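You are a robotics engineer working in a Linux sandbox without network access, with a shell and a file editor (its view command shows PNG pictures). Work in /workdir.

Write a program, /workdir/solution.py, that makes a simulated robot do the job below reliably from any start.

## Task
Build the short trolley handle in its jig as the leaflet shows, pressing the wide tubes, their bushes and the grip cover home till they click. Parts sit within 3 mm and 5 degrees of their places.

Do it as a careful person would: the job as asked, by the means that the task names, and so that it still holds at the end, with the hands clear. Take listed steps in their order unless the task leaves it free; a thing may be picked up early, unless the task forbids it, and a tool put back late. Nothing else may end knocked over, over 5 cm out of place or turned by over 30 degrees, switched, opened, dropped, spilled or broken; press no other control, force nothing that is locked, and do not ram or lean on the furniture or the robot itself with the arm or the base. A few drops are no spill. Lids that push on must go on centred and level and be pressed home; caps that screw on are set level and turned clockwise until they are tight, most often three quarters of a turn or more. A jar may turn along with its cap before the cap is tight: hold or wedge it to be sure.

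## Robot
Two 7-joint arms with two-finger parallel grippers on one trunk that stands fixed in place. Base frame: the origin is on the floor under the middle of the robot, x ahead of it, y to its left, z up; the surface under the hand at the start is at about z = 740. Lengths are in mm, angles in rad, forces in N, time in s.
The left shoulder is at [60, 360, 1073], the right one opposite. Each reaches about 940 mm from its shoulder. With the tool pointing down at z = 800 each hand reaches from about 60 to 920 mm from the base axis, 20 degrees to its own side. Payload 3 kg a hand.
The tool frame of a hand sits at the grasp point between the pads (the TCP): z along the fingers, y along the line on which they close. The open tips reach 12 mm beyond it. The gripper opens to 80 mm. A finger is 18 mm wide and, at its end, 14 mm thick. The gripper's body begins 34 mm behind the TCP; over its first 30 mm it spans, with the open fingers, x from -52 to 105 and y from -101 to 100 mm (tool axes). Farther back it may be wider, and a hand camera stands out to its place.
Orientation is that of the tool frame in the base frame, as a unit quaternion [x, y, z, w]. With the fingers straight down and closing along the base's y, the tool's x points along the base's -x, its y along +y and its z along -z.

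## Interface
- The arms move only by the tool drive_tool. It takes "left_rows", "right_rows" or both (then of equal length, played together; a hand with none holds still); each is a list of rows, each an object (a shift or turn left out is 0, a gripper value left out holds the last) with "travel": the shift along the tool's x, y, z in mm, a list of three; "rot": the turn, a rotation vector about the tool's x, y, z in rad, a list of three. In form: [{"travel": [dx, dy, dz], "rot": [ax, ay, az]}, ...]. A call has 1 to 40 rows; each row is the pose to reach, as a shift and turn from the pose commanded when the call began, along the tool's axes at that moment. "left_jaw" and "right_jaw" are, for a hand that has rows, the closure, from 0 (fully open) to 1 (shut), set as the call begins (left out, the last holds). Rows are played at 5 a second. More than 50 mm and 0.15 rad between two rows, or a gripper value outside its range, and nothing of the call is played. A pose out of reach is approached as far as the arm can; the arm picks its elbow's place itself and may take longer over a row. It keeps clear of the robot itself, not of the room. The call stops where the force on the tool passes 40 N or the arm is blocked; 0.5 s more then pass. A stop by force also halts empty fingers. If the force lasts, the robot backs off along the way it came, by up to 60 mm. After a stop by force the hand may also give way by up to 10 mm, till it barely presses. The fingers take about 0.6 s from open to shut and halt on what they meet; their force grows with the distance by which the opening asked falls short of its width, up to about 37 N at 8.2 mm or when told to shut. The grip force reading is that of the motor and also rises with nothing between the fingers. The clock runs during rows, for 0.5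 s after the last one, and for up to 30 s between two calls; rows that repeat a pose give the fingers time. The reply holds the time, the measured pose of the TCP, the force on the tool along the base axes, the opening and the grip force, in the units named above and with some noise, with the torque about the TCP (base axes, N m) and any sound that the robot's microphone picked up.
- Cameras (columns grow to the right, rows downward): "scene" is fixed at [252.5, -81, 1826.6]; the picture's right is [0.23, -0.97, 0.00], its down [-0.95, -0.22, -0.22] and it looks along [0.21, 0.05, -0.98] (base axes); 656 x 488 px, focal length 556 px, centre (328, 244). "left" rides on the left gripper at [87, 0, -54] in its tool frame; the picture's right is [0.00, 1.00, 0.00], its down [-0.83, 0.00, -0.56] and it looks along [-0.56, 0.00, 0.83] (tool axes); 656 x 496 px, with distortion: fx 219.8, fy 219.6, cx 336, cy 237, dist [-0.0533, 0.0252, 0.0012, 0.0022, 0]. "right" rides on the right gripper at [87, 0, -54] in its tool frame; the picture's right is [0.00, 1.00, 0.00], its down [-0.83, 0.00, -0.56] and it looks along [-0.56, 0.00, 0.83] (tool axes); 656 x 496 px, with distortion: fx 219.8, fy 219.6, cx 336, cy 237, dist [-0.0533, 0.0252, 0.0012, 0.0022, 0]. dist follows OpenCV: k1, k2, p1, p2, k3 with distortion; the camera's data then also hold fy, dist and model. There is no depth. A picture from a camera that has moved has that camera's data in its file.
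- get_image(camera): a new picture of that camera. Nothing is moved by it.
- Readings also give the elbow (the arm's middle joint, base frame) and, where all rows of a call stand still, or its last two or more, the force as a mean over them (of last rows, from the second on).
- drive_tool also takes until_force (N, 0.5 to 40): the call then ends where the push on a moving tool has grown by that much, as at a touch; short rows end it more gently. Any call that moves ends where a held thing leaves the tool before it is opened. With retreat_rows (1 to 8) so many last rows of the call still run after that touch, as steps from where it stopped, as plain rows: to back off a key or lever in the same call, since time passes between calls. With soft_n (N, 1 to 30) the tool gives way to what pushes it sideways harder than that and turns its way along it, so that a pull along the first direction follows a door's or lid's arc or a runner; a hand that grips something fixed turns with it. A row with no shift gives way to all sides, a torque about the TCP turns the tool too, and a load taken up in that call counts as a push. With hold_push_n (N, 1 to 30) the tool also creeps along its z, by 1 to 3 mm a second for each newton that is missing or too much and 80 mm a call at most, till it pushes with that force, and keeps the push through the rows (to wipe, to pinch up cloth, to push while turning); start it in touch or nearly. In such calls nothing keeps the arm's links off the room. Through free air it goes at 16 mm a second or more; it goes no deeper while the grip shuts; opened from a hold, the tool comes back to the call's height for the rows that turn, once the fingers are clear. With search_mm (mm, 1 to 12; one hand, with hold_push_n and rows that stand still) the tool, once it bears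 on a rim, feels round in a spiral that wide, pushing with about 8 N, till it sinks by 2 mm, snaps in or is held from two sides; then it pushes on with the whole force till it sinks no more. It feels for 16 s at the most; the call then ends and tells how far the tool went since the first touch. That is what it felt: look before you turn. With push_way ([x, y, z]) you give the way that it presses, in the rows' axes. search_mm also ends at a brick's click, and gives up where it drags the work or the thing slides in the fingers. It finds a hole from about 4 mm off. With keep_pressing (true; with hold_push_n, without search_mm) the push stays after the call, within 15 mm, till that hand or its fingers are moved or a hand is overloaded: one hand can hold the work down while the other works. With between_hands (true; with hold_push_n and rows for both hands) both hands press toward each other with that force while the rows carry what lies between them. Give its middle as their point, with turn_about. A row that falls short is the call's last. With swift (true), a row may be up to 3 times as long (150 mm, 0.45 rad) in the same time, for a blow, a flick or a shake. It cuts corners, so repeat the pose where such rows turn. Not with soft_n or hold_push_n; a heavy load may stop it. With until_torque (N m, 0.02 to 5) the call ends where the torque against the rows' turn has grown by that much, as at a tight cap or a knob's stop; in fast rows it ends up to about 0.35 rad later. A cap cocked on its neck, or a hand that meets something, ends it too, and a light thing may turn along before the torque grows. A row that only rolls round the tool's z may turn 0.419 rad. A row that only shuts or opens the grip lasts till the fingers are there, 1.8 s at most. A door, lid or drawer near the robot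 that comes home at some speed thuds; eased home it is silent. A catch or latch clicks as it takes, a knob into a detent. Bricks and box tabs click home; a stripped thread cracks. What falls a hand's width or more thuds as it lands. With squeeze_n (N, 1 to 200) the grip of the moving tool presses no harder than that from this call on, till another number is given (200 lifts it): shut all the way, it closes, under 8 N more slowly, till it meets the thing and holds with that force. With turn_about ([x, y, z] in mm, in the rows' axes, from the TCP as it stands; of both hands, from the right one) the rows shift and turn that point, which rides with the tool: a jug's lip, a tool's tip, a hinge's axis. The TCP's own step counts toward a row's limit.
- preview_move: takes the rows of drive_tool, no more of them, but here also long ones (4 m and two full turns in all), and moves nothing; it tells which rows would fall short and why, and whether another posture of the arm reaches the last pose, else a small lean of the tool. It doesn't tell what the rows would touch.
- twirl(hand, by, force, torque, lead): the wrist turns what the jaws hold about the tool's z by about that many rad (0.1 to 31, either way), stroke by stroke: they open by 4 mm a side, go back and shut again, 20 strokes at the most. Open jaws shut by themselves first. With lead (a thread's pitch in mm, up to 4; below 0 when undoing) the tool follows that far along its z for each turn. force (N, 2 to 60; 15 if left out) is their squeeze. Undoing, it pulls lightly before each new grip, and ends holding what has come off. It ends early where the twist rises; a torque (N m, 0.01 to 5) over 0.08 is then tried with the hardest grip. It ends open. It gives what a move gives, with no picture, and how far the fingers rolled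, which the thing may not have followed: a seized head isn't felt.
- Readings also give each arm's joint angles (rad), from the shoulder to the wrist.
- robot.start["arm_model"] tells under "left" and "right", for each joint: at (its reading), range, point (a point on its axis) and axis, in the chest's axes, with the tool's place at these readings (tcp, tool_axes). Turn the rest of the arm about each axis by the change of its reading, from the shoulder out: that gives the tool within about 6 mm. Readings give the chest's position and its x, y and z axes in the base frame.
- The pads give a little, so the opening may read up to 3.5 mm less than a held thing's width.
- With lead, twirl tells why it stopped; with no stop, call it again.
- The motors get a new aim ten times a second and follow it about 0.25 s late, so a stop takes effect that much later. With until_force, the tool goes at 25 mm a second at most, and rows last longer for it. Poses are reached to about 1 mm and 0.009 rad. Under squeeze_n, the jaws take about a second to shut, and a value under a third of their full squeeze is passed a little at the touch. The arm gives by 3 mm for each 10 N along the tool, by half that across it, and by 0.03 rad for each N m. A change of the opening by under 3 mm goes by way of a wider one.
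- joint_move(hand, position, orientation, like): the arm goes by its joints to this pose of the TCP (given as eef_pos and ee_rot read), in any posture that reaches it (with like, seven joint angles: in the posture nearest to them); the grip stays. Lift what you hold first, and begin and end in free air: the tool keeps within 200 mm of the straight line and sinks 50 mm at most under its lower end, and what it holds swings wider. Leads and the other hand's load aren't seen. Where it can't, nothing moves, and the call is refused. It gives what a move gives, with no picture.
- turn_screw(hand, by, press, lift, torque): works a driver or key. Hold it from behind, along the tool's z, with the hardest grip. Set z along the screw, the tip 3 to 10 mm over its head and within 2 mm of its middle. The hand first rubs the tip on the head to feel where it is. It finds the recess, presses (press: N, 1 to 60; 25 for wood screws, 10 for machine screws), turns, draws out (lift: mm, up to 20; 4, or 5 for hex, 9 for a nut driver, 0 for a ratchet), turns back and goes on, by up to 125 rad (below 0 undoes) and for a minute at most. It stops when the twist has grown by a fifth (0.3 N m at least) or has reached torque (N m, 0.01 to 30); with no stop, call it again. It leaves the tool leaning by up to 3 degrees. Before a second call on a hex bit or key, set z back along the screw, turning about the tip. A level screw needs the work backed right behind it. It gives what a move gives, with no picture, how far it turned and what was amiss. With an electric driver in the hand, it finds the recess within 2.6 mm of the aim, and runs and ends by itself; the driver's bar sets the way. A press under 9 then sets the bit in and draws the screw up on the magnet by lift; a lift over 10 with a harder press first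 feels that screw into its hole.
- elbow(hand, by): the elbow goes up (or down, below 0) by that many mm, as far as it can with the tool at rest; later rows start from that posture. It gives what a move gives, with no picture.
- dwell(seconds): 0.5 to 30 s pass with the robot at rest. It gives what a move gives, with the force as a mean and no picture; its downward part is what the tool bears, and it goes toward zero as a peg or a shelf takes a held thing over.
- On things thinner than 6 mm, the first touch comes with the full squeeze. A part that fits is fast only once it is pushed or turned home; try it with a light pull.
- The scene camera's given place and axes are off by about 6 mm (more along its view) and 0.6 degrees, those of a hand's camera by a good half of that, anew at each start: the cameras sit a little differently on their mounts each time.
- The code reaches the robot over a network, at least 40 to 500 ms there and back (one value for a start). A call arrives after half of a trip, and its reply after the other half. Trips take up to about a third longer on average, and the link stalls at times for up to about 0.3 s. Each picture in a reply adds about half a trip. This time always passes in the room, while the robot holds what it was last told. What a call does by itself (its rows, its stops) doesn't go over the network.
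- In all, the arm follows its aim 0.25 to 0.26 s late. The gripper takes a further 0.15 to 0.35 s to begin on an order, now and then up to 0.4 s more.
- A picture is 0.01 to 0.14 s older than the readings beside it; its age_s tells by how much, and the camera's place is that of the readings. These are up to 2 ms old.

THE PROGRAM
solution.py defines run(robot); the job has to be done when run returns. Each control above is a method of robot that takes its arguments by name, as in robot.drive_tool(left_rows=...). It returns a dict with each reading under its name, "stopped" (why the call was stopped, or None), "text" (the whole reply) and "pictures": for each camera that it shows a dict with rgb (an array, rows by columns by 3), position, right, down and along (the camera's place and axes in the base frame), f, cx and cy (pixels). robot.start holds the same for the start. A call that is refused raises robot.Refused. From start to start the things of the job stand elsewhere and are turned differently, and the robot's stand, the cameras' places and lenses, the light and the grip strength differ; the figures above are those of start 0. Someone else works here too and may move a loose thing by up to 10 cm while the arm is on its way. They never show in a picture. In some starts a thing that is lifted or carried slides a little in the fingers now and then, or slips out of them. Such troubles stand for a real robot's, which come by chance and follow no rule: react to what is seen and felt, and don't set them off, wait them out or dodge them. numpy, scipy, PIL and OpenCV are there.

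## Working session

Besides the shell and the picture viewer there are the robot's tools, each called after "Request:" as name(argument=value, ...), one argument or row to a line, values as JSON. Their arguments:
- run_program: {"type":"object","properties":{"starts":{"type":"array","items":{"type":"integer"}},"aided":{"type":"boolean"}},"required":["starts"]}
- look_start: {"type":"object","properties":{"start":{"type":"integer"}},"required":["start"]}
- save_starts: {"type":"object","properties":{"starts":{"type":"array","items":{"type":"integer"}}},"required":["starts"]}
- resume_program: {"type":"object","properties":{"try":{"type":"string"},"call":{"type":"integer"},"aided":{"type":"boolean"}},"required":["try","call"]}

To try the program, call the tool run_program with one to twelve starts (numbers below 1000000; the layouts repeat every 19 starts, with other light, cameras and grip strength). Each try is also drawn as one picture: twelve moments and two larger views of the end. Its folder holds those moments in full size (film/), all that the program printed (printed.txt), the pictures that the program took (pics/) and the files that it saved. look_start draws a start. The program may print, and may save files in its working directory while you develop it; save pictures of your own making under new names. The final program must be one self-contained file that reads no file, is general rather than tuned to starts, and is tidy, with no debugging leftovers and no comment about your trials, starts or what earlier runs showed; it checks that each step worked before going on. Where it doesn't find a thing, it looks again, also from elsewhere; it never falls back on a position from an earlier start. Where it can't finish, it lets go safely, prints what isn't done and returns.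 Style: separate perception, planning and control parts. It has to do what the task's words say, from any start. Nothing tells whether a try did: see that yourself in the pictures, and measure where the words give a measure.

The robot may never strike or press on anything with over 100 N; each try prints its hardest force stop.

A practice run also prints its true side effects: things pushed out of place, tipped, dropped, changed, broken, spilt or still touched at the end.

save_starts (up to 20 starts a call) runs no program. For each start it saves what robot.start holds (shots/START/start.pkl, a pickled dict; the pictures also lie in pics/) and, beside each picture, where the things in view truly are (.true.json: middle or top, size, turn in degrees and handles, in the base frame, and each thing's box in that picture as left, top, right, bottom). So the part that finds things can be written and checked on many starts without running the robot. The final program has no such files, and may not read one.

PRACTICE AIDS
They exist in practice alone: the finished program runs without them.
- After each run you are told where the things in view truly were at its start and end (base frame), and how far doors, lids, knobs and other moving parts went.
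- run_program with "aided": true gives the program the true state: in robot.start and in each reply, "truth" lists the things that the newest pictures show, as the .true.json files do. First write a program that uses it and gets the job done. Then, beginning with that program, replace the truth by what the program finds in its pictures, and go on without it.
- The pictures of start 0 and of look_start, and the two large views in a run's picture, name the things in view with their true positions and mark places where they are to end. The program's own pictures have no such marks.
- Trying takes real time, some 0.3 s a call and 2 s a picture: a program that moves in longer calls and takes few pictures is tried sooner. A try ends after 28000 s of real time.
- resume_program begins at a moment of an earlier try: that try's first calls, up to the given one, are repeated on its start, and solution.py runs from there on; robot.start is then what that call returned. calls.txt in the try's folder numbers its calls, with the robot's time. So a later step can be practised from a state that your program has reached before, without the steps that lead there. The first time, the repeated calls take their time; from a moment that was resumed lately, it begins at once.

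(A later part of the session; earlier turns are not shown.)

```bash
cd /workdir; ls; wc -l src/*.py dev/*.py; cat src/00_head.py src/10_geometry.py
```

```text
dev
keep
lay.py
pics
runs
shots
solution.py
src
start0
    24 src/00_head.py
   241 src/10_geometry.py
   110 src/20_parts.py
   274 src/30_view.py
   282 src/35_find.py
   106 src/40_arm.py
   324 src/50_plan.py
    78 src/60_control.py
    48 dev/base.py
    19 dev/cam.py
    30 dev/ctl.py
   113 dev/dims.py
    12 dev/e1.py
    50 dev/e10.py
    28 dev/e11.py
    11 dev/e12.py
    14 dev/e2.py
    46 dev/e3.py
    25 dev/e4.py
    41 dev/e5.py
    40 dev/e6.py
    37 dev/e7.py
    49 dev/e8.py
    13 dev/e9.py
    13 dev/fmt.py
    18 dev/laymap.py
    66 dev/lib.py
    14 dev/mont.py
    26 dev/rec.py
    18 dev/t1.py
    12 dev/t2.py
    18 dev/t3.py
    27 dev/t4.py
    15 dev/t5.py
    44 dev/t6.py
    10 dev/t7.py
    12 dev/t8.py
  2308 total
import itertools
from dataclasses import dataclass, field
from functools import cached_property, lru_cache

import cv2
import numpy as np
from scipy import ndimage
from scipy.spatial import ConvexHull, cKDTree
from scipy.spatial.transform import Rotation

PIXEL_ORIGIN = -0.5
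LAST_FREE_ROW = 400
FINE_REACH = 3
LEAST_TIPPING_ANGLE = 0.14
FULL_OPENING = 80.0
AIM_FILTER = 0.3
ROW_TURN = 0.12
JOINT_MARGIN = 0.08
STRAIGHT_ELBOW = 0.56
WRIST_RADIUS = 58.0
WORK_AREA = (750.0, 100.0), (420.0, 720.0)
DOUBTFUL, LIKELY, SURE = 0.3, 0.47, 0.7
DEBUG = {}  # DEV
def log(*a): pass  # DEV


# ======================================================================
# Geometry: poses are 4 x 4 matrices, lengths mm, angles rad
# ======================================================================

X, Y, Z = np.eye(3)
DEG = np.pi / 180
BOTH = (1, -1)


def pose(rotation=np.eye(3), position=(0, 0, 0)):
    T = np.eye(4)
    T[:3, :3] = rotation
    T[:3, 3] = position
    return T


def shift(x=0.0, y=0.0, z=0.0):
    return pose(position=(x, y, z))


def turn(rotvec):
    return pose(cv2.Rodrigues(np.array(rotvec, float))[0])


def twist(v):
    """The pose made of the shift v[:3] and the rotation vector v[3:]."""
    T = turn(v[3:6])
    T[:3, 3] = v[:3]
    return T


def untwist(T):
    return np.r_[T[:3, 3], Rotation.from_matrix(T[:3, :3]).as_rotvec()]


def inverse(T):
    return pose(T[:3, :3].T, -T[:3, :3].T @ T[:3, 3])


def about(point, T):
    """The move T, made about a point instead of the origin."""
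    return shift(*point) @ T @ shift(*-np.asarray(point))


def carry(T, points):
    """The points as one pose, or each of a stack of poses, places them."""
    moved = np.asarray(points, float) @ T[..., :3, :3].swapaxes(-1, -2)
    return moved + (T[:3, 3] if T.ndim == 2 else T[:, None, :3, 3])


def lattice(*axes):
    return np.stack(np.meshgrid(*axes, indexing="ij"), -1).reshape(-1, len(axes))


def length(v):
    return np.linalg.norm(v, axis=-1)


def angle_between(A, B):
    return np.arccos(np.clip((np.sum(A[:3, :3] * B[:3, :3]) - 1) / 2, -1, 1))


def wrap(angle):
    return (angle + np.pi) % (2 * np.pi) - np.pi


def at_height(T, z):
    return shift(z=z - T[2, 3]) @ T


def stack(rotations, positions):
    """Many poses from as many rotations and positions."""
    poses = np.tile(np.eye(4), (len(positions), 1, 1))
    poses[:, :3, :3], poses[:, :3, 3] = rotations, positions
    return poses


class Block:
    """An upright prism with rounded corners, less the prisms in `holes`."""

    SIDES = np.array([X, Y, (X + Y) / 2 ** 0.5, (X - Y) / 2 ** 0.5, Z])

    def __init__(self, size, span, radius=0.0, at=(0, 0), holes=(), colour=None, rims=(0, 1)):
        self.half = np.array([size[0], size[1], span[1] - span[0]]) / 2
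        self.centre = np.array([at[0], at[1], (span[0] + span[1]) / 2])
        self.span, self.radius, self.holes, self.colour, self.rims = span, radius, holes, colour, rims
        corner = (self.half[0] + self.half[1] - 2 * radius) / 2 ** 0.5 + radius
        self.extent = np.array([self.half[0], self.half[1], corner, corner, self.half[2]])
        self.corners = self.centre + self.half * list(itertools.product(BOTH, repeat=3))

    def holds(self, points, grow=0.0):
        return np.all(np.abs((points - self.centre) @ self.SIDES.T) <= self.extent + grow, -1)

    def skin(self, step):
        points = lattice(*(np.linspace(-h, h, int(2 * h / step) + 2) for h in self.half))
        points = points[np.any(np.abs(points) == self.half, 1)]
        core = np.clip(points[:, :2], self.radius - self.half[:2], self.half[:2] - self.radius)
        out = points[:, :2] - core
        points[:, :2] = core + out * np.minimum(1, self.radius / (length(out) + 1e-9))[:, None]
        return points + self.centre

    def crossing(self, eye, rays, grow):
        """Where the rays from the eye enter and leave the prism, in ray lengths."""
        offset = self.SIDES @ (self.centre - eye)
        slope = 1 / (self.SIDES @ rays.T + 1e-12)
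        middle, reach = offset[:, None] * slope, (self.extent + grow)[:, None] * np.abs(slope)
        return (middle - reach).max(0), (middle + reach).min(0)

    def outline(self, z, step):
        """Points round the prism at height z, and the step from each to the next."""
        core, points = self.half[:2] - self.radius, []
        corners = core * np.array([[1, 1], [-1, 1], [-1, -1], [1, -1], [1, 1]])
        for k in range(4):
            out = np.array([-np.sin(k * np.pi / 2), np.cos(k * np.pi / 2)])
            n = int(self.radius * np.pi / 2 / step + 0.53)
            for a in (k + (np.arange(n) + 0.5) / max(n, 1)) * np.pi / 2:
                way = np.array([np.cos(a), np.sin(a)]) * self.radius
                points.append([*(corners[k] + way), z, -way[1] * np.pi / 2 / n, way[0] * np.pi / 2 / n, 0])
            side = corners[k + 1] - corners[k]
            n = min(int(length(side) / step + 0.53), 60)
            for t in (np.arange(n) + 0.5) / max(n, 1):
                points.append([*(corners[k] + t * side + out * self.radius), z, *(side / n), 0])
        return np.reshape(points, (-1, 6)) + [*self.centre[:2], 0, 0, 0, 0]

    def flanks(self, eye, step):
        """Points on the two upright lines that bound the prism as the eye sees it."""
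        way = eye[:2] - self.centre[:2]
        if np.all(np.abs(way) < self.half[:2] + 1):
            return np.zeros((0, 6))
        corners = (self.half[:2] - self.radius) * np.array([[1, 1], [-1, 1], [-1, -1], [1, -1]])
        rays = corners - way
        ahead = np.arctan2(-way[1], -way[0])
        bearings = wrap(np.arctan2(rays[:, 1], rays[:, 0]) - ahead)
        n = max(int(2 * self.half[2] / step + 0.53), 1)
        points = []
        for sign in (1, -1):
            grazing = bearings + sign * np.arcsin(np.minimum(self.radius / length(rays), 1))
            k = np.argmax(sign * grazing)
            a = ahead + grazing[k]
            spot = self.centre[:2] + corners[k] + sign * self.radius * np.array([-np.sin(a), np.cos(a)])
            rise = 2 * self.half[2] / n
            points += [[*spot, self.span[0] + (i + 0.5) * rise, 0, 0, rise] for i in range(n)]
        return np.array(points)


class Shape:
    """A rigid thing made of blocks. Its frame lies in the middle of its underside."""

    STEP = 1.5

    def __init__(self, name, colour, blocks, reversible=False):
        self.name, self.colour, self.blocks = name, colour, blocks
        self.colours = sorted({b.colour or colour for b in blocks})
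        self.corners = np.vstack([block.corners for block in blocks])
        self.low, self.high = self.corners.min(0), self.corners.max(0)
        self.size, self.centre = self.high - self.low, (self.high + self.low) / 2
        self.radius = length(self.size) / 2
        self.round = len(blocks) == 1 and blocks[0].radius == blocks[0].half[0]
        self.symmetries = [about(self.centre, turn(axis * np.pi)) for axis in (0 * Z, Z, X, Y)[:2 + 2 * reversible]]
        self.rims = [b.outline(b.span[k], self.STEP)
                     for solid in blocks for b in (solid, *solid.holes) for k in b.rims]

    def turn_between(self, A, B):
        """The angle by which two poses of the shape differ, as far as that can be seen."""
        if self.round:
            return np.arccos(min(abs(A[:3, 2] @ B[:3, 2]), 1))
        return min(angle_between(A @ S, B) for S in self.symmetries)

    @lru_cache
    def skin(self, step):
        """Points on the outside of the blocks, about `step` apart."""
        return np.vstack([block.skin(step) for block in self.blocks])

    def holds(self, points, grow=0.0):
        """The number of the block in whose matter each point lies, or -1."""
        which = np.full(len(points), -1)
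        for k, block in enumerate(self.blocks):
            hollow = np.any([hole.holds(points, -grow) for hole in block.holes], 0)
            which[block.holds(points, grow) & ~hollow] = k
        return which

    def scatter(self, grow):
        return np.random.default_rng(0).uniform(self.low - grow, self.high + grow, (6000, 3))

    @cached_property
    def matter(self):
        """Points spread through the matter, by colour."""
        points = self.scatter(0)
        points = points[self.holds(points) >= 0][:120]
        colours = np.array([self.blocks[k].colour or self.colour for k in self.holds(points)])
        return {str(colour): points[colours == colour] for colour in set(colours)}

    @cached_property
    def halo(self):
        """Points in the air round the shape."""
        points = self.scatter(9)
        near, far = (np.any([b.holds(points, grow) for b in self.blocks], 0) for grow in (4, 9))
        return points[far & ~near][:80]

    @cached_property
    def balance(self):
        points = self.scatter(0)
        return np.mean([carry(S, points[self.holds(points) >= 0].mean(0)) for S in self.symmetries], 0)

    @cached_property
    def rests(self):
        """The different poses in which it stays on a level surface, with its centre over the origin."""
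        rests = []
        for *down, offset in sorted(ConvexHull(self.corners).equations.tolist(), key=lambda face: face[2]):
            twins = [S[:3, :3] @ down for S in self.symmetries]
            if any(max(twins @ -T[2, :3]) > 0.999 or self.round and abs(down[2] + T[2, 2]) < 0.01 for T in rests):
                continue
            T = pose(Rotation.align_vectors([-Z], [down])[0].as_matrix())
            T = shift(*-carry(T, self.centre)[:2], -offset) @ T
            placed, balance = carry(T, self.corners), carry(T, self.balance)
            sides = ConvexHull(placed[placed[:, 2] < 0.3, :2]).equations
            if -np.max(sides @ [*balance[:2], 1]) > balance[2] * np.tan(LEAST_TIPPING_ANGLE):
                rests.append(T)
        return rests

    def edges(self, eye):
        """Edge points, their steps and their curve numbers for an eye in the shape's frame."""
        curves = self.rims + [b.flanks(eye, self.STEP) for b in self.blocks]
        data = np.vstack(curves)
        return data[:, :3], data[:, 3:], np.repeat(np.arange(len(curves)), [len(c) for c in curves])

    def cast(self, eye, rays, grow=0.0):
        """How far each ray goes till it hits the shape (inf: it misses), and which block it hits."""
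        depth, which = np.full(len(rays), np.inf), np.zeros(len(rays), int)
        for k, block in enumerate(self.blocks):
            enter, leave = block.crossing(eye, rays, grow * (1 + block.radius / 4))
            near = np.flatnonzero((enter < leave) & (leave > 0))
            enter, leave = enter[near], leave[near]
            gaps = [hole.crossing(eye, rays[near], abs(grow) + 0.01) for hole in block.holes]
            for start, end in gaps + gaps[-2::-1]:
                enter = np.where((start <= enter) & (enter < end), end, enter)
            hit = (enter < leave) & (enter < depth[near])
            depth[near[hit]], which[near[hit]] = enter[hit], k
        return depth, which
```

```bash
cd /workdir; cat src/20_parts.py src/30_view.py
```

```text
# ======================================================================
# The kit: its parts, and the leaflet's steps
# ======================================================================

TABLE = 740.0
LEGS = (70, -70)


def funnel(mouth, bore, span, at=(0, 0)):
    """A bore whose upper end is chamfered."""
    low, high = span
    return [Block(mouth, (high - 1.6, high), 1, at, rims=(1,)), Block(bore, (low, high - 1.6), 0, at)]


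def cylinder(diameter, span, at=(0, 0), **options):
    return Block((diameter, diameter), span, diameter / 2, at, **options)


JIG = Shape("jig", "green", [
    Block((249.6, 83.7), (0, 9.4), 3),
    Block((198, 49.3), (9.4, 14.3), 3, holes=[Block((191.3, 41), (9.4, 14.3))], colour="metal"),
    *(cylinder(10.5, (9.4, 10.4), (116 * i, 33 * j), colour="metal", rims=(0,)) for i in BOTH for j in BOTH),
    *(cylinder(9, (9.4, 14.4), (116 * i, 33 * j), colour="metal", rims=()) for i in BOTH for j in BOTH)])
FOOT = Shape("foot bracket", "black", [
    Block((189.6, 39.7), (0, 15.4), 3),
    *(Block((36.2, 28.1), (15.4, 33.6), 3, (x, 0), funnel((31.7, 23.8), (28.6, 20.6), (15.8, 33.6), (x, 0)))
      for x in LEGS)])
WIDE_TUBE = Shape("wide tube", "gloss", [
    Block((27.7, 19.8), (0, 80), 2.5, holes=[Block((24.2, 16.2), (0, 80), 1)])], reversible=True)
BUSH = Shape("guide bush", "white", [
    Block((36, 27.9), (0, 9.7), 3, holes=[Block((30, 22), (0, 8), 1), Block((22.7, 14.5), (8, 9.7), rims=())]),
    Block((29.8, 21.9), (9.7, 21.8), 3, holes=funnel((26.1, 17.7), (22.7, 14.5), (8, 21.8)))])
NARROW_TUBE = Shape("narrow tube", "steel", [
    Block((22, 13.9), (0, 119.8), 2.5, holes=[Block((18.5, 10.3), (40, 119.8), 1, rims=(1,))])])
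BEZEL = Shape("top bezel", "grey", [
    Block((191.7, 39.5), (0, 11.9), 6,
          holes=[hole for x in LEGS for hole in funnel((34.2, 26), (31, 23.1), (0, 11.9), (x, 0))])])
SHELL = Shape("grip shell", "black", [
    Block((175.9, 33.8), (12.2, 29.7), 6, holes=[
        Block((170.2, 28), (15.9, 29.7)),
        *(hole for x in LEGS for hole in funnel((10.1, 10.1), (7, 7), (12.2, 15.9), (x, 0)))]),
    *(Block((30.5, 22.7), (0, 12.2), 3, (x, 0), [Block((25.5, 17.5), (0, 12.2), 1, (x, 0), rims=(0,))])
      for x in LEGS),
    *(cylinder(7, (15.9, 27), (30 * i, 0)) for i in BOTH),
    *(Block((3.8, 6.3), (15.9, 43.8), 0, (52.1 * i, 10.6 * j)) for i in BOTH for j in BOTH),
    *(Block((6, 11.6), (15.9, 43.8), 0, (81.9 * i, 0)) for i in BOTH)])
SPRING = Shape("return spring", "coil", [cylinder(12, (0, 22))], reversible=True)
ROD = Shape("push rod", "brass", [cylinder(5.9, (0, 104.6))], reversible=True)
BAR = Shape("button bar", "white", [
    Block((155.6, 13.9), (0, 5.7), 1), Block((35.6, 13.6), (5.7, 19), 3, colour="red")])
COVER = Shape("grip cover", "grey", [
    Block((175.7, 34.1), (0, 18.4), 6, holes=[Block((37.8, 15.4), (15.7, 18.4)), Block((170.6, 28.6), (0, 15.7))])])
TUBE_STAND = Shape("tube stand", "beige", [
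    Block((183.5, 115.6), (0, 7.2), 3),
    *(block for y in (30, -30) for block in (
        Block((36, 28.1), (7.2, 21.6), 3, (-62, y), [Block((30, 22), (7.2, 21.6), 0, (-62, y))]),
        Block((30, 22.3), (7.2, 25.6), 3, (4, y), [Block((24, 16), (7.2, 25.6), 0, (4, y))]),
        cylinder(15.7, (7.2, 29.5), (64, y), holes=[cylinder(8, (7.2, 29.5), (64, y))])))])
SPRING_STAND = Shape("spring stand", "beige", [
    Block((79.9, 35.7), (0, 5.3), 3), *(cylinder(6, (5.3, 16), (22 * i, 0)) for i in BOTH)])
LEAFLET = Shape("leaflet", "white", [Block((420, 320), (0, 2))])
JIG.rests = TUBE_STAND.rests = SPRING_STAND.rests = [np.eye(4)]
LEAFLET.rests = [turn(X * 55 * DEG) @ shift(y=160)]
LEAFLET.matter = {"white": lattice(np.linspace(-206, 206, 16), (-157, -152, -145, -130, -100), [1])}
LEAFLET.halo = carry(inverse(LEAFLET.rests[0]), np.vstack([
    lattice(np.linspace(-200, 200, 16), (-4, -10, -25), [2]), lattice((-235, -215, 215, 235), (10, 30, 50), [2])]))

PARTS = BAR, FOOT, SHELL, BEZEL, COVER, WIDE_TUBE, NARROW_TUBE, ROD, BUSH, SPRING   # the plainest to see first
STAND_SLOTS = [(shape, shift(x, y, 8)) for shape, x in ((NARROW_TUBE, 4), (ROD, 64)) for y in (30, -30)]


@dataclass(frozen=True)
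class Step:
    """One part going to its seat, `x` along the jig and `z` over the table."""

    shape: Shape
    x: float
    z: float
    entry: float            # how far over its seat it first meets the others
    press: float = 8.0      # the force that seats it
    drop: float = 0.0       # from how far over its seat it slides home by itself
    clicks: bool = False

    @property
    def seat(self):
        return shift(self.x, 0, self.z)


STEPS = [
    Step(FOOT, 0, 10, entry=5),
    *(Step(WIDE_TUBE, x, 26, entry=18, press=12, clicks=True) for x in LEGS),
    *(Step(BUSH, x, 98, entry=8, press=12, clicks=True) for x in LEGS),
    *(Step(NARROW_TUBE, x, 26, entry=94) for x in LEGS),
    Step(BEZEL, 0, 108, entry=38),
    Step(SHELL, 0, 134, entry=12),
    *(Step(SPRING, 30 * side, 150, entry=12, press=0, drop=4) for side in BOTH),
    *(Step(ROD, x, 66, entry=84, press=0, drop=36) for x in LEGS),
    Step(BAR, 0, 172, entry=6, press=0),
    Step(COVER, 0, 164, entry=14, press=12, clicks=True)]


@lru_cache
def fingers(opening):
    """The fingers as they stand before the hand's camera, in the tool frame."""
    return Shape("fingers", "metal", [block for side in BOTH for block in (
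        Block((20, 15), (-7, 13), at=(0, side * (opening / 2 + 7))),
        Block((23, 22), (-22, -5), at=(0, side * (opening / 2 + 14))),
        Block((26, 24), (-40, -22), at=(0, side * (opening / 2 + 20))))])


# ======================================================================
# Perception: pictures, and how well a shape fits them
# ======================================================================

# Ranges of lightness, redness and blueness, as logarithms of the ratio to the table's.
COLOURS = {
    "table": [(-0.70, 0.22), (-0.035, 0.032), (-0.028, 0.028)],
    "green": [(-1.20, -0.15), (-0.30, -0.04), (-0.13, -0.01)],
    "metal": [(-1.30, 0.40), (-0.10, 0.17), (0.00, 0.10)],
    "black": [(-3.00, -0.60), (-0.09, 0.28), (-0.04, 0.19)],
    "gloss": [(-3.00, 0.20), (0.07, 0.28), (0.05, 0.20)],
    "grey": [(-0.75, 0.14), (0.08, 0.19), (0.05, 0.12)],
    "white": [(-0.55, 0.70), (0.10, 0.23), (-0.012, 0.058)],
    "beige": [(-0.60, 0.60), (0.12, 0.26), (-0.14, -0.018)],
    "steel": [(-0.60, 0.60), (0.04, 0.22), (-0.09, 0.11)],
    "coil": [(-0.70, 0.35), (0.04, 0.19), (0.008, 0.095)],
    "brass": [(-0.90, 0.50), (0.12, 0.55), (-1.00, -0.13)],
    "red": [(-1.30, 0.10), (0.52, 1.60), (-0.09, 0.09)]}
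COLOUR_BLUR = np.array([0.15, 0.025, 0.02], np.float32)


def camera_pose(picture):
    axes = np.transpose([picture["right"], picture["down"], picture["along"]])
    return pose(Rotation.from_matrix(axes).as_matrix(), picture["position"])


def tones(rgb):
    """Lightness, redness and blueness of each pixel against the table, the commonest greenish colour."""
    red, green, blue = cv2.split(np.log(cv2.GaussianBlur(rgb.astype(np.float32), (0, 0), 0.6) + 12))
    tone = np.dstack([(red + green + blue) / 3, red - green, blue - green])
    some = tone[::4, ::4].reshape(-1, 3)
    some = some[(some[:, 1] + some[:, 2] < -0.12) & (some[:, 0] > 4.3)]
    if len(some):
        votes = cKDTree(some * [0.15, 1, 1]).query_ball_point(some[::40] * [0.15, 1, 1], 0.015, return_length=True)
        mode = some[::40][votes.argmax()]
        tone -= np.median(some[length((some - mode) * [0.15, 1, 1]) < 0.035], 0)
    tone[..., 1] -= 0.07 * np.clip(tone[..., 0], -0.5, 0.3)
    return tone


class View:
    """A picture of a hand's camera, freed of the lens's distortion, and the hand's state at that time."""

    def __init__(self, picture, hand):
        self.hand, self.tool, self.opening = hand, hand.tool, hand.opening
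        self.focal = np.array([picture["f"], picture.get("fy", picture["f"])])
        self.middle = np.array([picture["cx"], picture["cy"]]) + PIXEL_ORIGIN
        self.lens = np.vstack([np.c_[np.diag(self.focal), self.middle], Z])
        self.size = picture["rgb"].shape[1], LAST_FREE_ROW
        maps = cv2.initUndistortRectifyMap(self.lens, np.array(picture.get("dist", np.zeros(5)), float),
                                           None, self.lens, self.size, cv2.CV_32FC1)
        self.rgb = cv2.remap(np.asarray(picture["rgb"], np.uint8), *maps, cv2.INTER_CUBIC,
                             borderMode=cv2.BORDER_REPLICATE)
        tone = cv2.split(tones(self.rgb) / COLOUR_BLUR)
        self.shares = {}
        for colour, ranges in COLOURS.items():
            limits = (ranges / COLOUR_BLUR[:, None]).tolist()
            depth = np.min([np.minimum(t - low, high - t) for t, (low, high) in zip(tone, limits)], 0)
            self.shares[colour] = (255 * np.clip(depth + 0.5, 0, 1)).astype(np.uint8)
        self.shares["gloss"] = np.maximum(self.shares["gloss"], self.shares["black"])

    @property
    def camera(self):
        return self.tool @ self.hand.mount

    def evidence(self, *colours):
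        """For each pixel: 1 if it has one of the colours, -1 if it shows the table, else 0."""
        table = self.shares["table"] / np.float32(255)
        return np.max([self.shares[c] for c in colours], 0) / np.float32(255) * (1 - table) - table

    def pixels(self, points):
        """Pixels of points given in the camera's frame; far outside for those behind it."""
        return np.clip(points[:, :2] / np.maximum(points[:, 2:], 1e-3), -30, 30) * self.focal + self.middle

    def rays(self, pixels):
        return np.c_[(pixels - self.middle) / self.focal, np.ones(len(pixels))]

    def inside(self, pixels, margin=4):
        return np.all((pixels > margin) & (pixels < np.array(self.size) - 1 - margin), -1)

    def screens(self, things):
        """The fingers and the things, as (shape, pose in the camera's frame)."""
        into = inverse(self.camera)
        return [(fingers(round(self.opening)), into @ self.tool), *((t.shape, into @ t.pose) for t in things)]

    def cover(self, bodies, colours=COLOURS):
        """The pixels in and next to the outlines of the bodies' blocks of these colours."""
        mask = np.zeros(self.size[::-1], np.uint8)
        for shape, T in bodies:
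            for block in shape.blocks:
                points = carry(T, block.corners)
                if points[:, 2].min() < 20:
                    points = carry(T, block.skin(20))
                    points = points[points[:, 2] > 10]
                if len(points) and (block.colour or shape.colour) in colours:
                    cv2.fillConvexPoly(mask, cv2.convexHull(np.rint(self.pixels(points)).astype(np.int32)), 1)
        return cv2.dilate(mask, np.ones((5, 5), np.uint8)) > 0


def sample(image, pixels):
    grid = pixels.astype(np.float32).reshape(-1, pixels.shape[-2], 2) if pixels.size else np.zeros((1, 1, 2), "f")
    values = cv2.remap(image, grid, None, cv2.INTER_LINEAR, borderMode=cv2.BORDER_REPLICATE)
    return np.resize(values, pixels.shape[:-1] + image.shape[2:]).astype(np.float32)


def unhidden(points, bodies):
    """Which points (camera frame) none of the bodies (shape, pose in the camera's frame) hides."""
    free = np.ones(len(points), bool)
    for shape, T in bodies:
        centre = carry(T, shape.centre)
        along = np.clip(points @ centre / np.sum(points ** 2, 1), 0, 1)
        near = np.flatnonzero(free & (length(points * along[:, None] - centre) < shape.radius + 1))
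        if len(near):
            depth, _ = shape.cast(inverse(T)[:3, 3], points[near] @ T[:3, :3], -0.2)
            free[near] = depth > 1
    return free


class Edges:
    """The edges of a shape that a view shows, and where its picture has them."""

    def __init__(self, view, shape, T, screens):
        self.view, self.shape = view, shape
        eye = inverse(T)[:3, 3]
        points, steps, curves = shape.edges(eye)
        keep = np.flatnonzero(view.inside(view.pixels(carry(T, points))))
        keep = keep[unhidden(carry(T, points[keep]), [(shape, T), *screens])]
        self.points, curves = points[keep], curves[keep]
        self.pixels = pixels = view.pixels(carry(T, self.points))
        along = view.pixels(carry(T, self.points + steps[keep])) - pixels
        spacing = length(along) + 1e-9
        self.along = along / spacing[:, None]
        self.across = self.along[:, ::-1] * [1, -1]
        self.share = np.minimum(spacing / 3, 1)
        before, beyond = (np.isfinite(shape.cast(eye, view.rays(pixels + side * self.across) @ T[:3, :3])[0])
                          for side in (-0.8, 0.8))
        self.outward = before * 1.0 - beyond
        self.room = np.full(len(keep), 20.0)
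        if len(keep):
            a, b = cKDTree(pixels).query_pairs(5, output_type="ndarray").T
            twins = (curves[a] != curves[b]) & (np.abs(np.sum(self.along[a] * self.along[b], 1)) > 0.9)
            a, b = a[twins], b[twins]
            gap = np.abs(np.sum((pixels[a] - pixels[b]) * self.across[a], 1))
            np.minimum.at(self.room, np.r_[a, b], np.r_[gap, gap])

    @cached_property
    def evidence(self):
        return self.view.evidence(*self.shape.colours)

    def seek(self, T, reach):
        """Looks across each edge, `reach` pixels to either side, for the step in colour.

        From afar, and for a coil, only the outline counts, where the shape's own colour ends.
        """
        outline = reach > FINE_REACH or self.shape.colour == "coil"
        pixels = self.view.pixels(carry(T, self.points))
        offsets = np.arange(-np.ceil(reach) - 1.5, np.ceil(reach) + 1.6, 0.5)
        line = pixels[:, None] + offsets[:, None] * self.across[:, None]
        image = self.evidence if outline else self.view.rgb
        profile = sum(sample(image, line + s * self.along[:, None]) for s in (-1.2, 0, 1.2)) / 3
        profile = ndimage.gaussian_filter1d(profile, 2.0 if outline else 1.3, axis=1, order=1, mode="nearest")
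        slope = np.maximum(-50 * profile * self.outward[:, None], 0) if outline else 2 * length(profile) / 3 ** 0.5
        slope, offsets = slope[:, 2:-2], offsets[2:-2]
        peak = (slope[:, 1:-1] >= slope[:, :-2]) & (slope[:, 1:-1] > slope[:, 2:])
        merit = peak * np.sqrt(slope[:, 1:-1]) * np.exp(-(offsets[1:-1] / reach) ** 2)
        k, rows = merit.argmax(1) + 1, np.arange(len(pixels))
        before, top, after = slope[rows, k - 1], slope[rows, k], slope[rows, k + 1]
        offset = offsets[k] + np.clip(0.25 * (after - before) / (2 * top - before - after + 1e-9), -0.3, 0.3)
        self.found = pixels + offset[:, None] * self.across
        self.strength = np.clip((top - 1.5) / 8, 0, 1) * (merit.max(1) > 0)
        self.weight = self.share * self.strength * (0.5 if outline else np.clip((self.room / 4) ** 2, 0.1, 1))

    def misses(self, T):
        return np.sum((self.view.pixels(carry(T, self.points)) - self.found) * self.across, 1)


def fit_edges(sights, spread, reaches=(9, 5, 2.5, 1.5)):
    """Fits parameters so that the shapes' edges lie on those of the pictures.

    A sight is (view, shape, place, screens), where place(x) is the shape's pose in the camera's
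    frame. `spread` tells how far each parameter may be from 0.
    """
    scale = np.diag(np.array(spread, float))[:, np.flatnonzero(spread)]
    x, unit = np.zeros(scale.shape[1]), np.eye(scale.shape[1])
    for reach in reaches:
        seen = [(Edges(view, shape, place(scale @ x), screens), place) for view, shape, place, screens in sights]
        seen = [(edges, place) for edges, place in seen if len(edges.points)]
        for _ in range(2 if seen else 0):
            for edges, place in seen:
                edges.seek(place(scale @ x), reach)
            miss, *nudged = (np.concatenate([edges.misses(place(scale @ (x + d))) for edges, place in seen])
                             for d in (0, *unit * 1e-4))
            slopes = (np.array(nudged) - miss).T / 1e-4
            weight, step = np.concatenate([edges.weight for edges, _ in seen]), np.zeros(len(x))
            for _ in range(4):
                w = weight / (1 + ((miss + slopes @ step) / (0.4 * reach)) ** 2) ** 2
                step = -np.linalg.solve(slopes.T @ (slopes * w[:, None]) + unit, slopes.T @ (w * miss) + x)
            x = x + step
    return scale @ x


@dataclass(eq=False)
class Thing:
    """A shape at a pose in the base frame."""

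    shape: Shape
    pose: np.ndarray
    level: bool = True      # it rests on the table in one of its shape's rests
    merit: float = 0.0      # how well the pictures showed it there, up to 1

    @property
    def centre(self):
        return carry(self.pose, self.shape.centre)

    def skin(self, step):
        return carry(self.pose, self.shape.skin(step))

    def overlaps(self, other):
        points = carry(inverse(other.pose) @ self.pose, np.vstack(list(self.shape.matter.values())))
        return np.mean(other.shape.holds(points) >= 0) > 0.15 or length(self.centre - other.centre) < min(
            *self.shape.size, *other.shape.size) * 0.8


def matter_seen(thing, view, screens):
    """The evidence for the thing's colour at those points of it that the view shows."""
    found = []
    for colour, points in thing.shape.matter.items():
        points = carry(inverse(view.camera) @ thing.pose, points)
        points = points[view.inside(view.pixels(points))]
        points = points[unhidden(points, screens)]
        found += list(sample(view.evidence(colour), view.pixels(points))) if len(points) else []
    return np.array(found)


def likeness(thing, views, others):
    """How well the views show the thing: its colour within its outline and not beyond, and its edges."""
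    colour, spill, lines = np.zeros((3, 2))
    for view in views:
        T, screens = inverse(view.camera) @ thing.pose, view.screens(others)
        found = matter_seen(thing, view, screens)
        colour += found.sum(), len(found)
        edges = Edges(view, thing.shape, T, screens)
        if len(edges.points):
            edges.seek(T, 2)
            lines += edges.share @ (np.minimum(3 * edges.strength, 1) * np.exp(-edges.misses(T) ** 2)), edges.share.sum()
            beyond = edges.pixels + 3 * edges.across * edges.outward[:, None]
            share = edges.share * np.abs(edges.outward) * unhidden(2000 * view.rays(beyond), [(thing.shape, T), *screens])
            spill += share @ np.maximum(sample(edges.evidence, beyond), 0), share.sum()
    colour, spill, lines = (total / (count + 5) for total, count in (colour, spill, lines))
    DEBUG['like'] = (round(colour, 2), round(spill, 2), round(lines, 2))  # DEV
    return (colour - spill + lines) / 2


def refit(thing, views, others, spread=None, frame=np.eye(4), **options):
    """The thing as the views place it. `spread` is its freedom along and about the axes of `frame`."""
    if spread is None:
        spread = [6, 6, 0, 0, 0, 0.2] if thing.level else [6, 6, 6, 0.2, 0.2, 0.2]
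    pivot = pose(frame[:3, :3], thing.centre)
    rest = inverse(pivot) @ thing.pose
    x = fit_edges([(view, thing.shape, lambda x, into=inverse(view.camera) @ pivot: into @ twist(x) @ rest,
                    view.screens(others)) for view in views], spread, **options)
    fitted = Thing(thing.shape, pivot @ twist(x) @ rest, thing.level)
    fitted.merit = likeness(fitted, views, others)
    fitted.note = DEBUG['like']  # DEV
    return fitted


def best_views(thing, views, others, count):
    """The views that show most of the thing, and largest."""
    worth = [len(matter_seen(thing, view, view.screens(others))) / length(view.camera[:3, 3] - thing.centre) ** 2
             for view in views]
    return [views[k] for k in np.argsort(worth)[::-1][:count] if worth[k] > 0]
```

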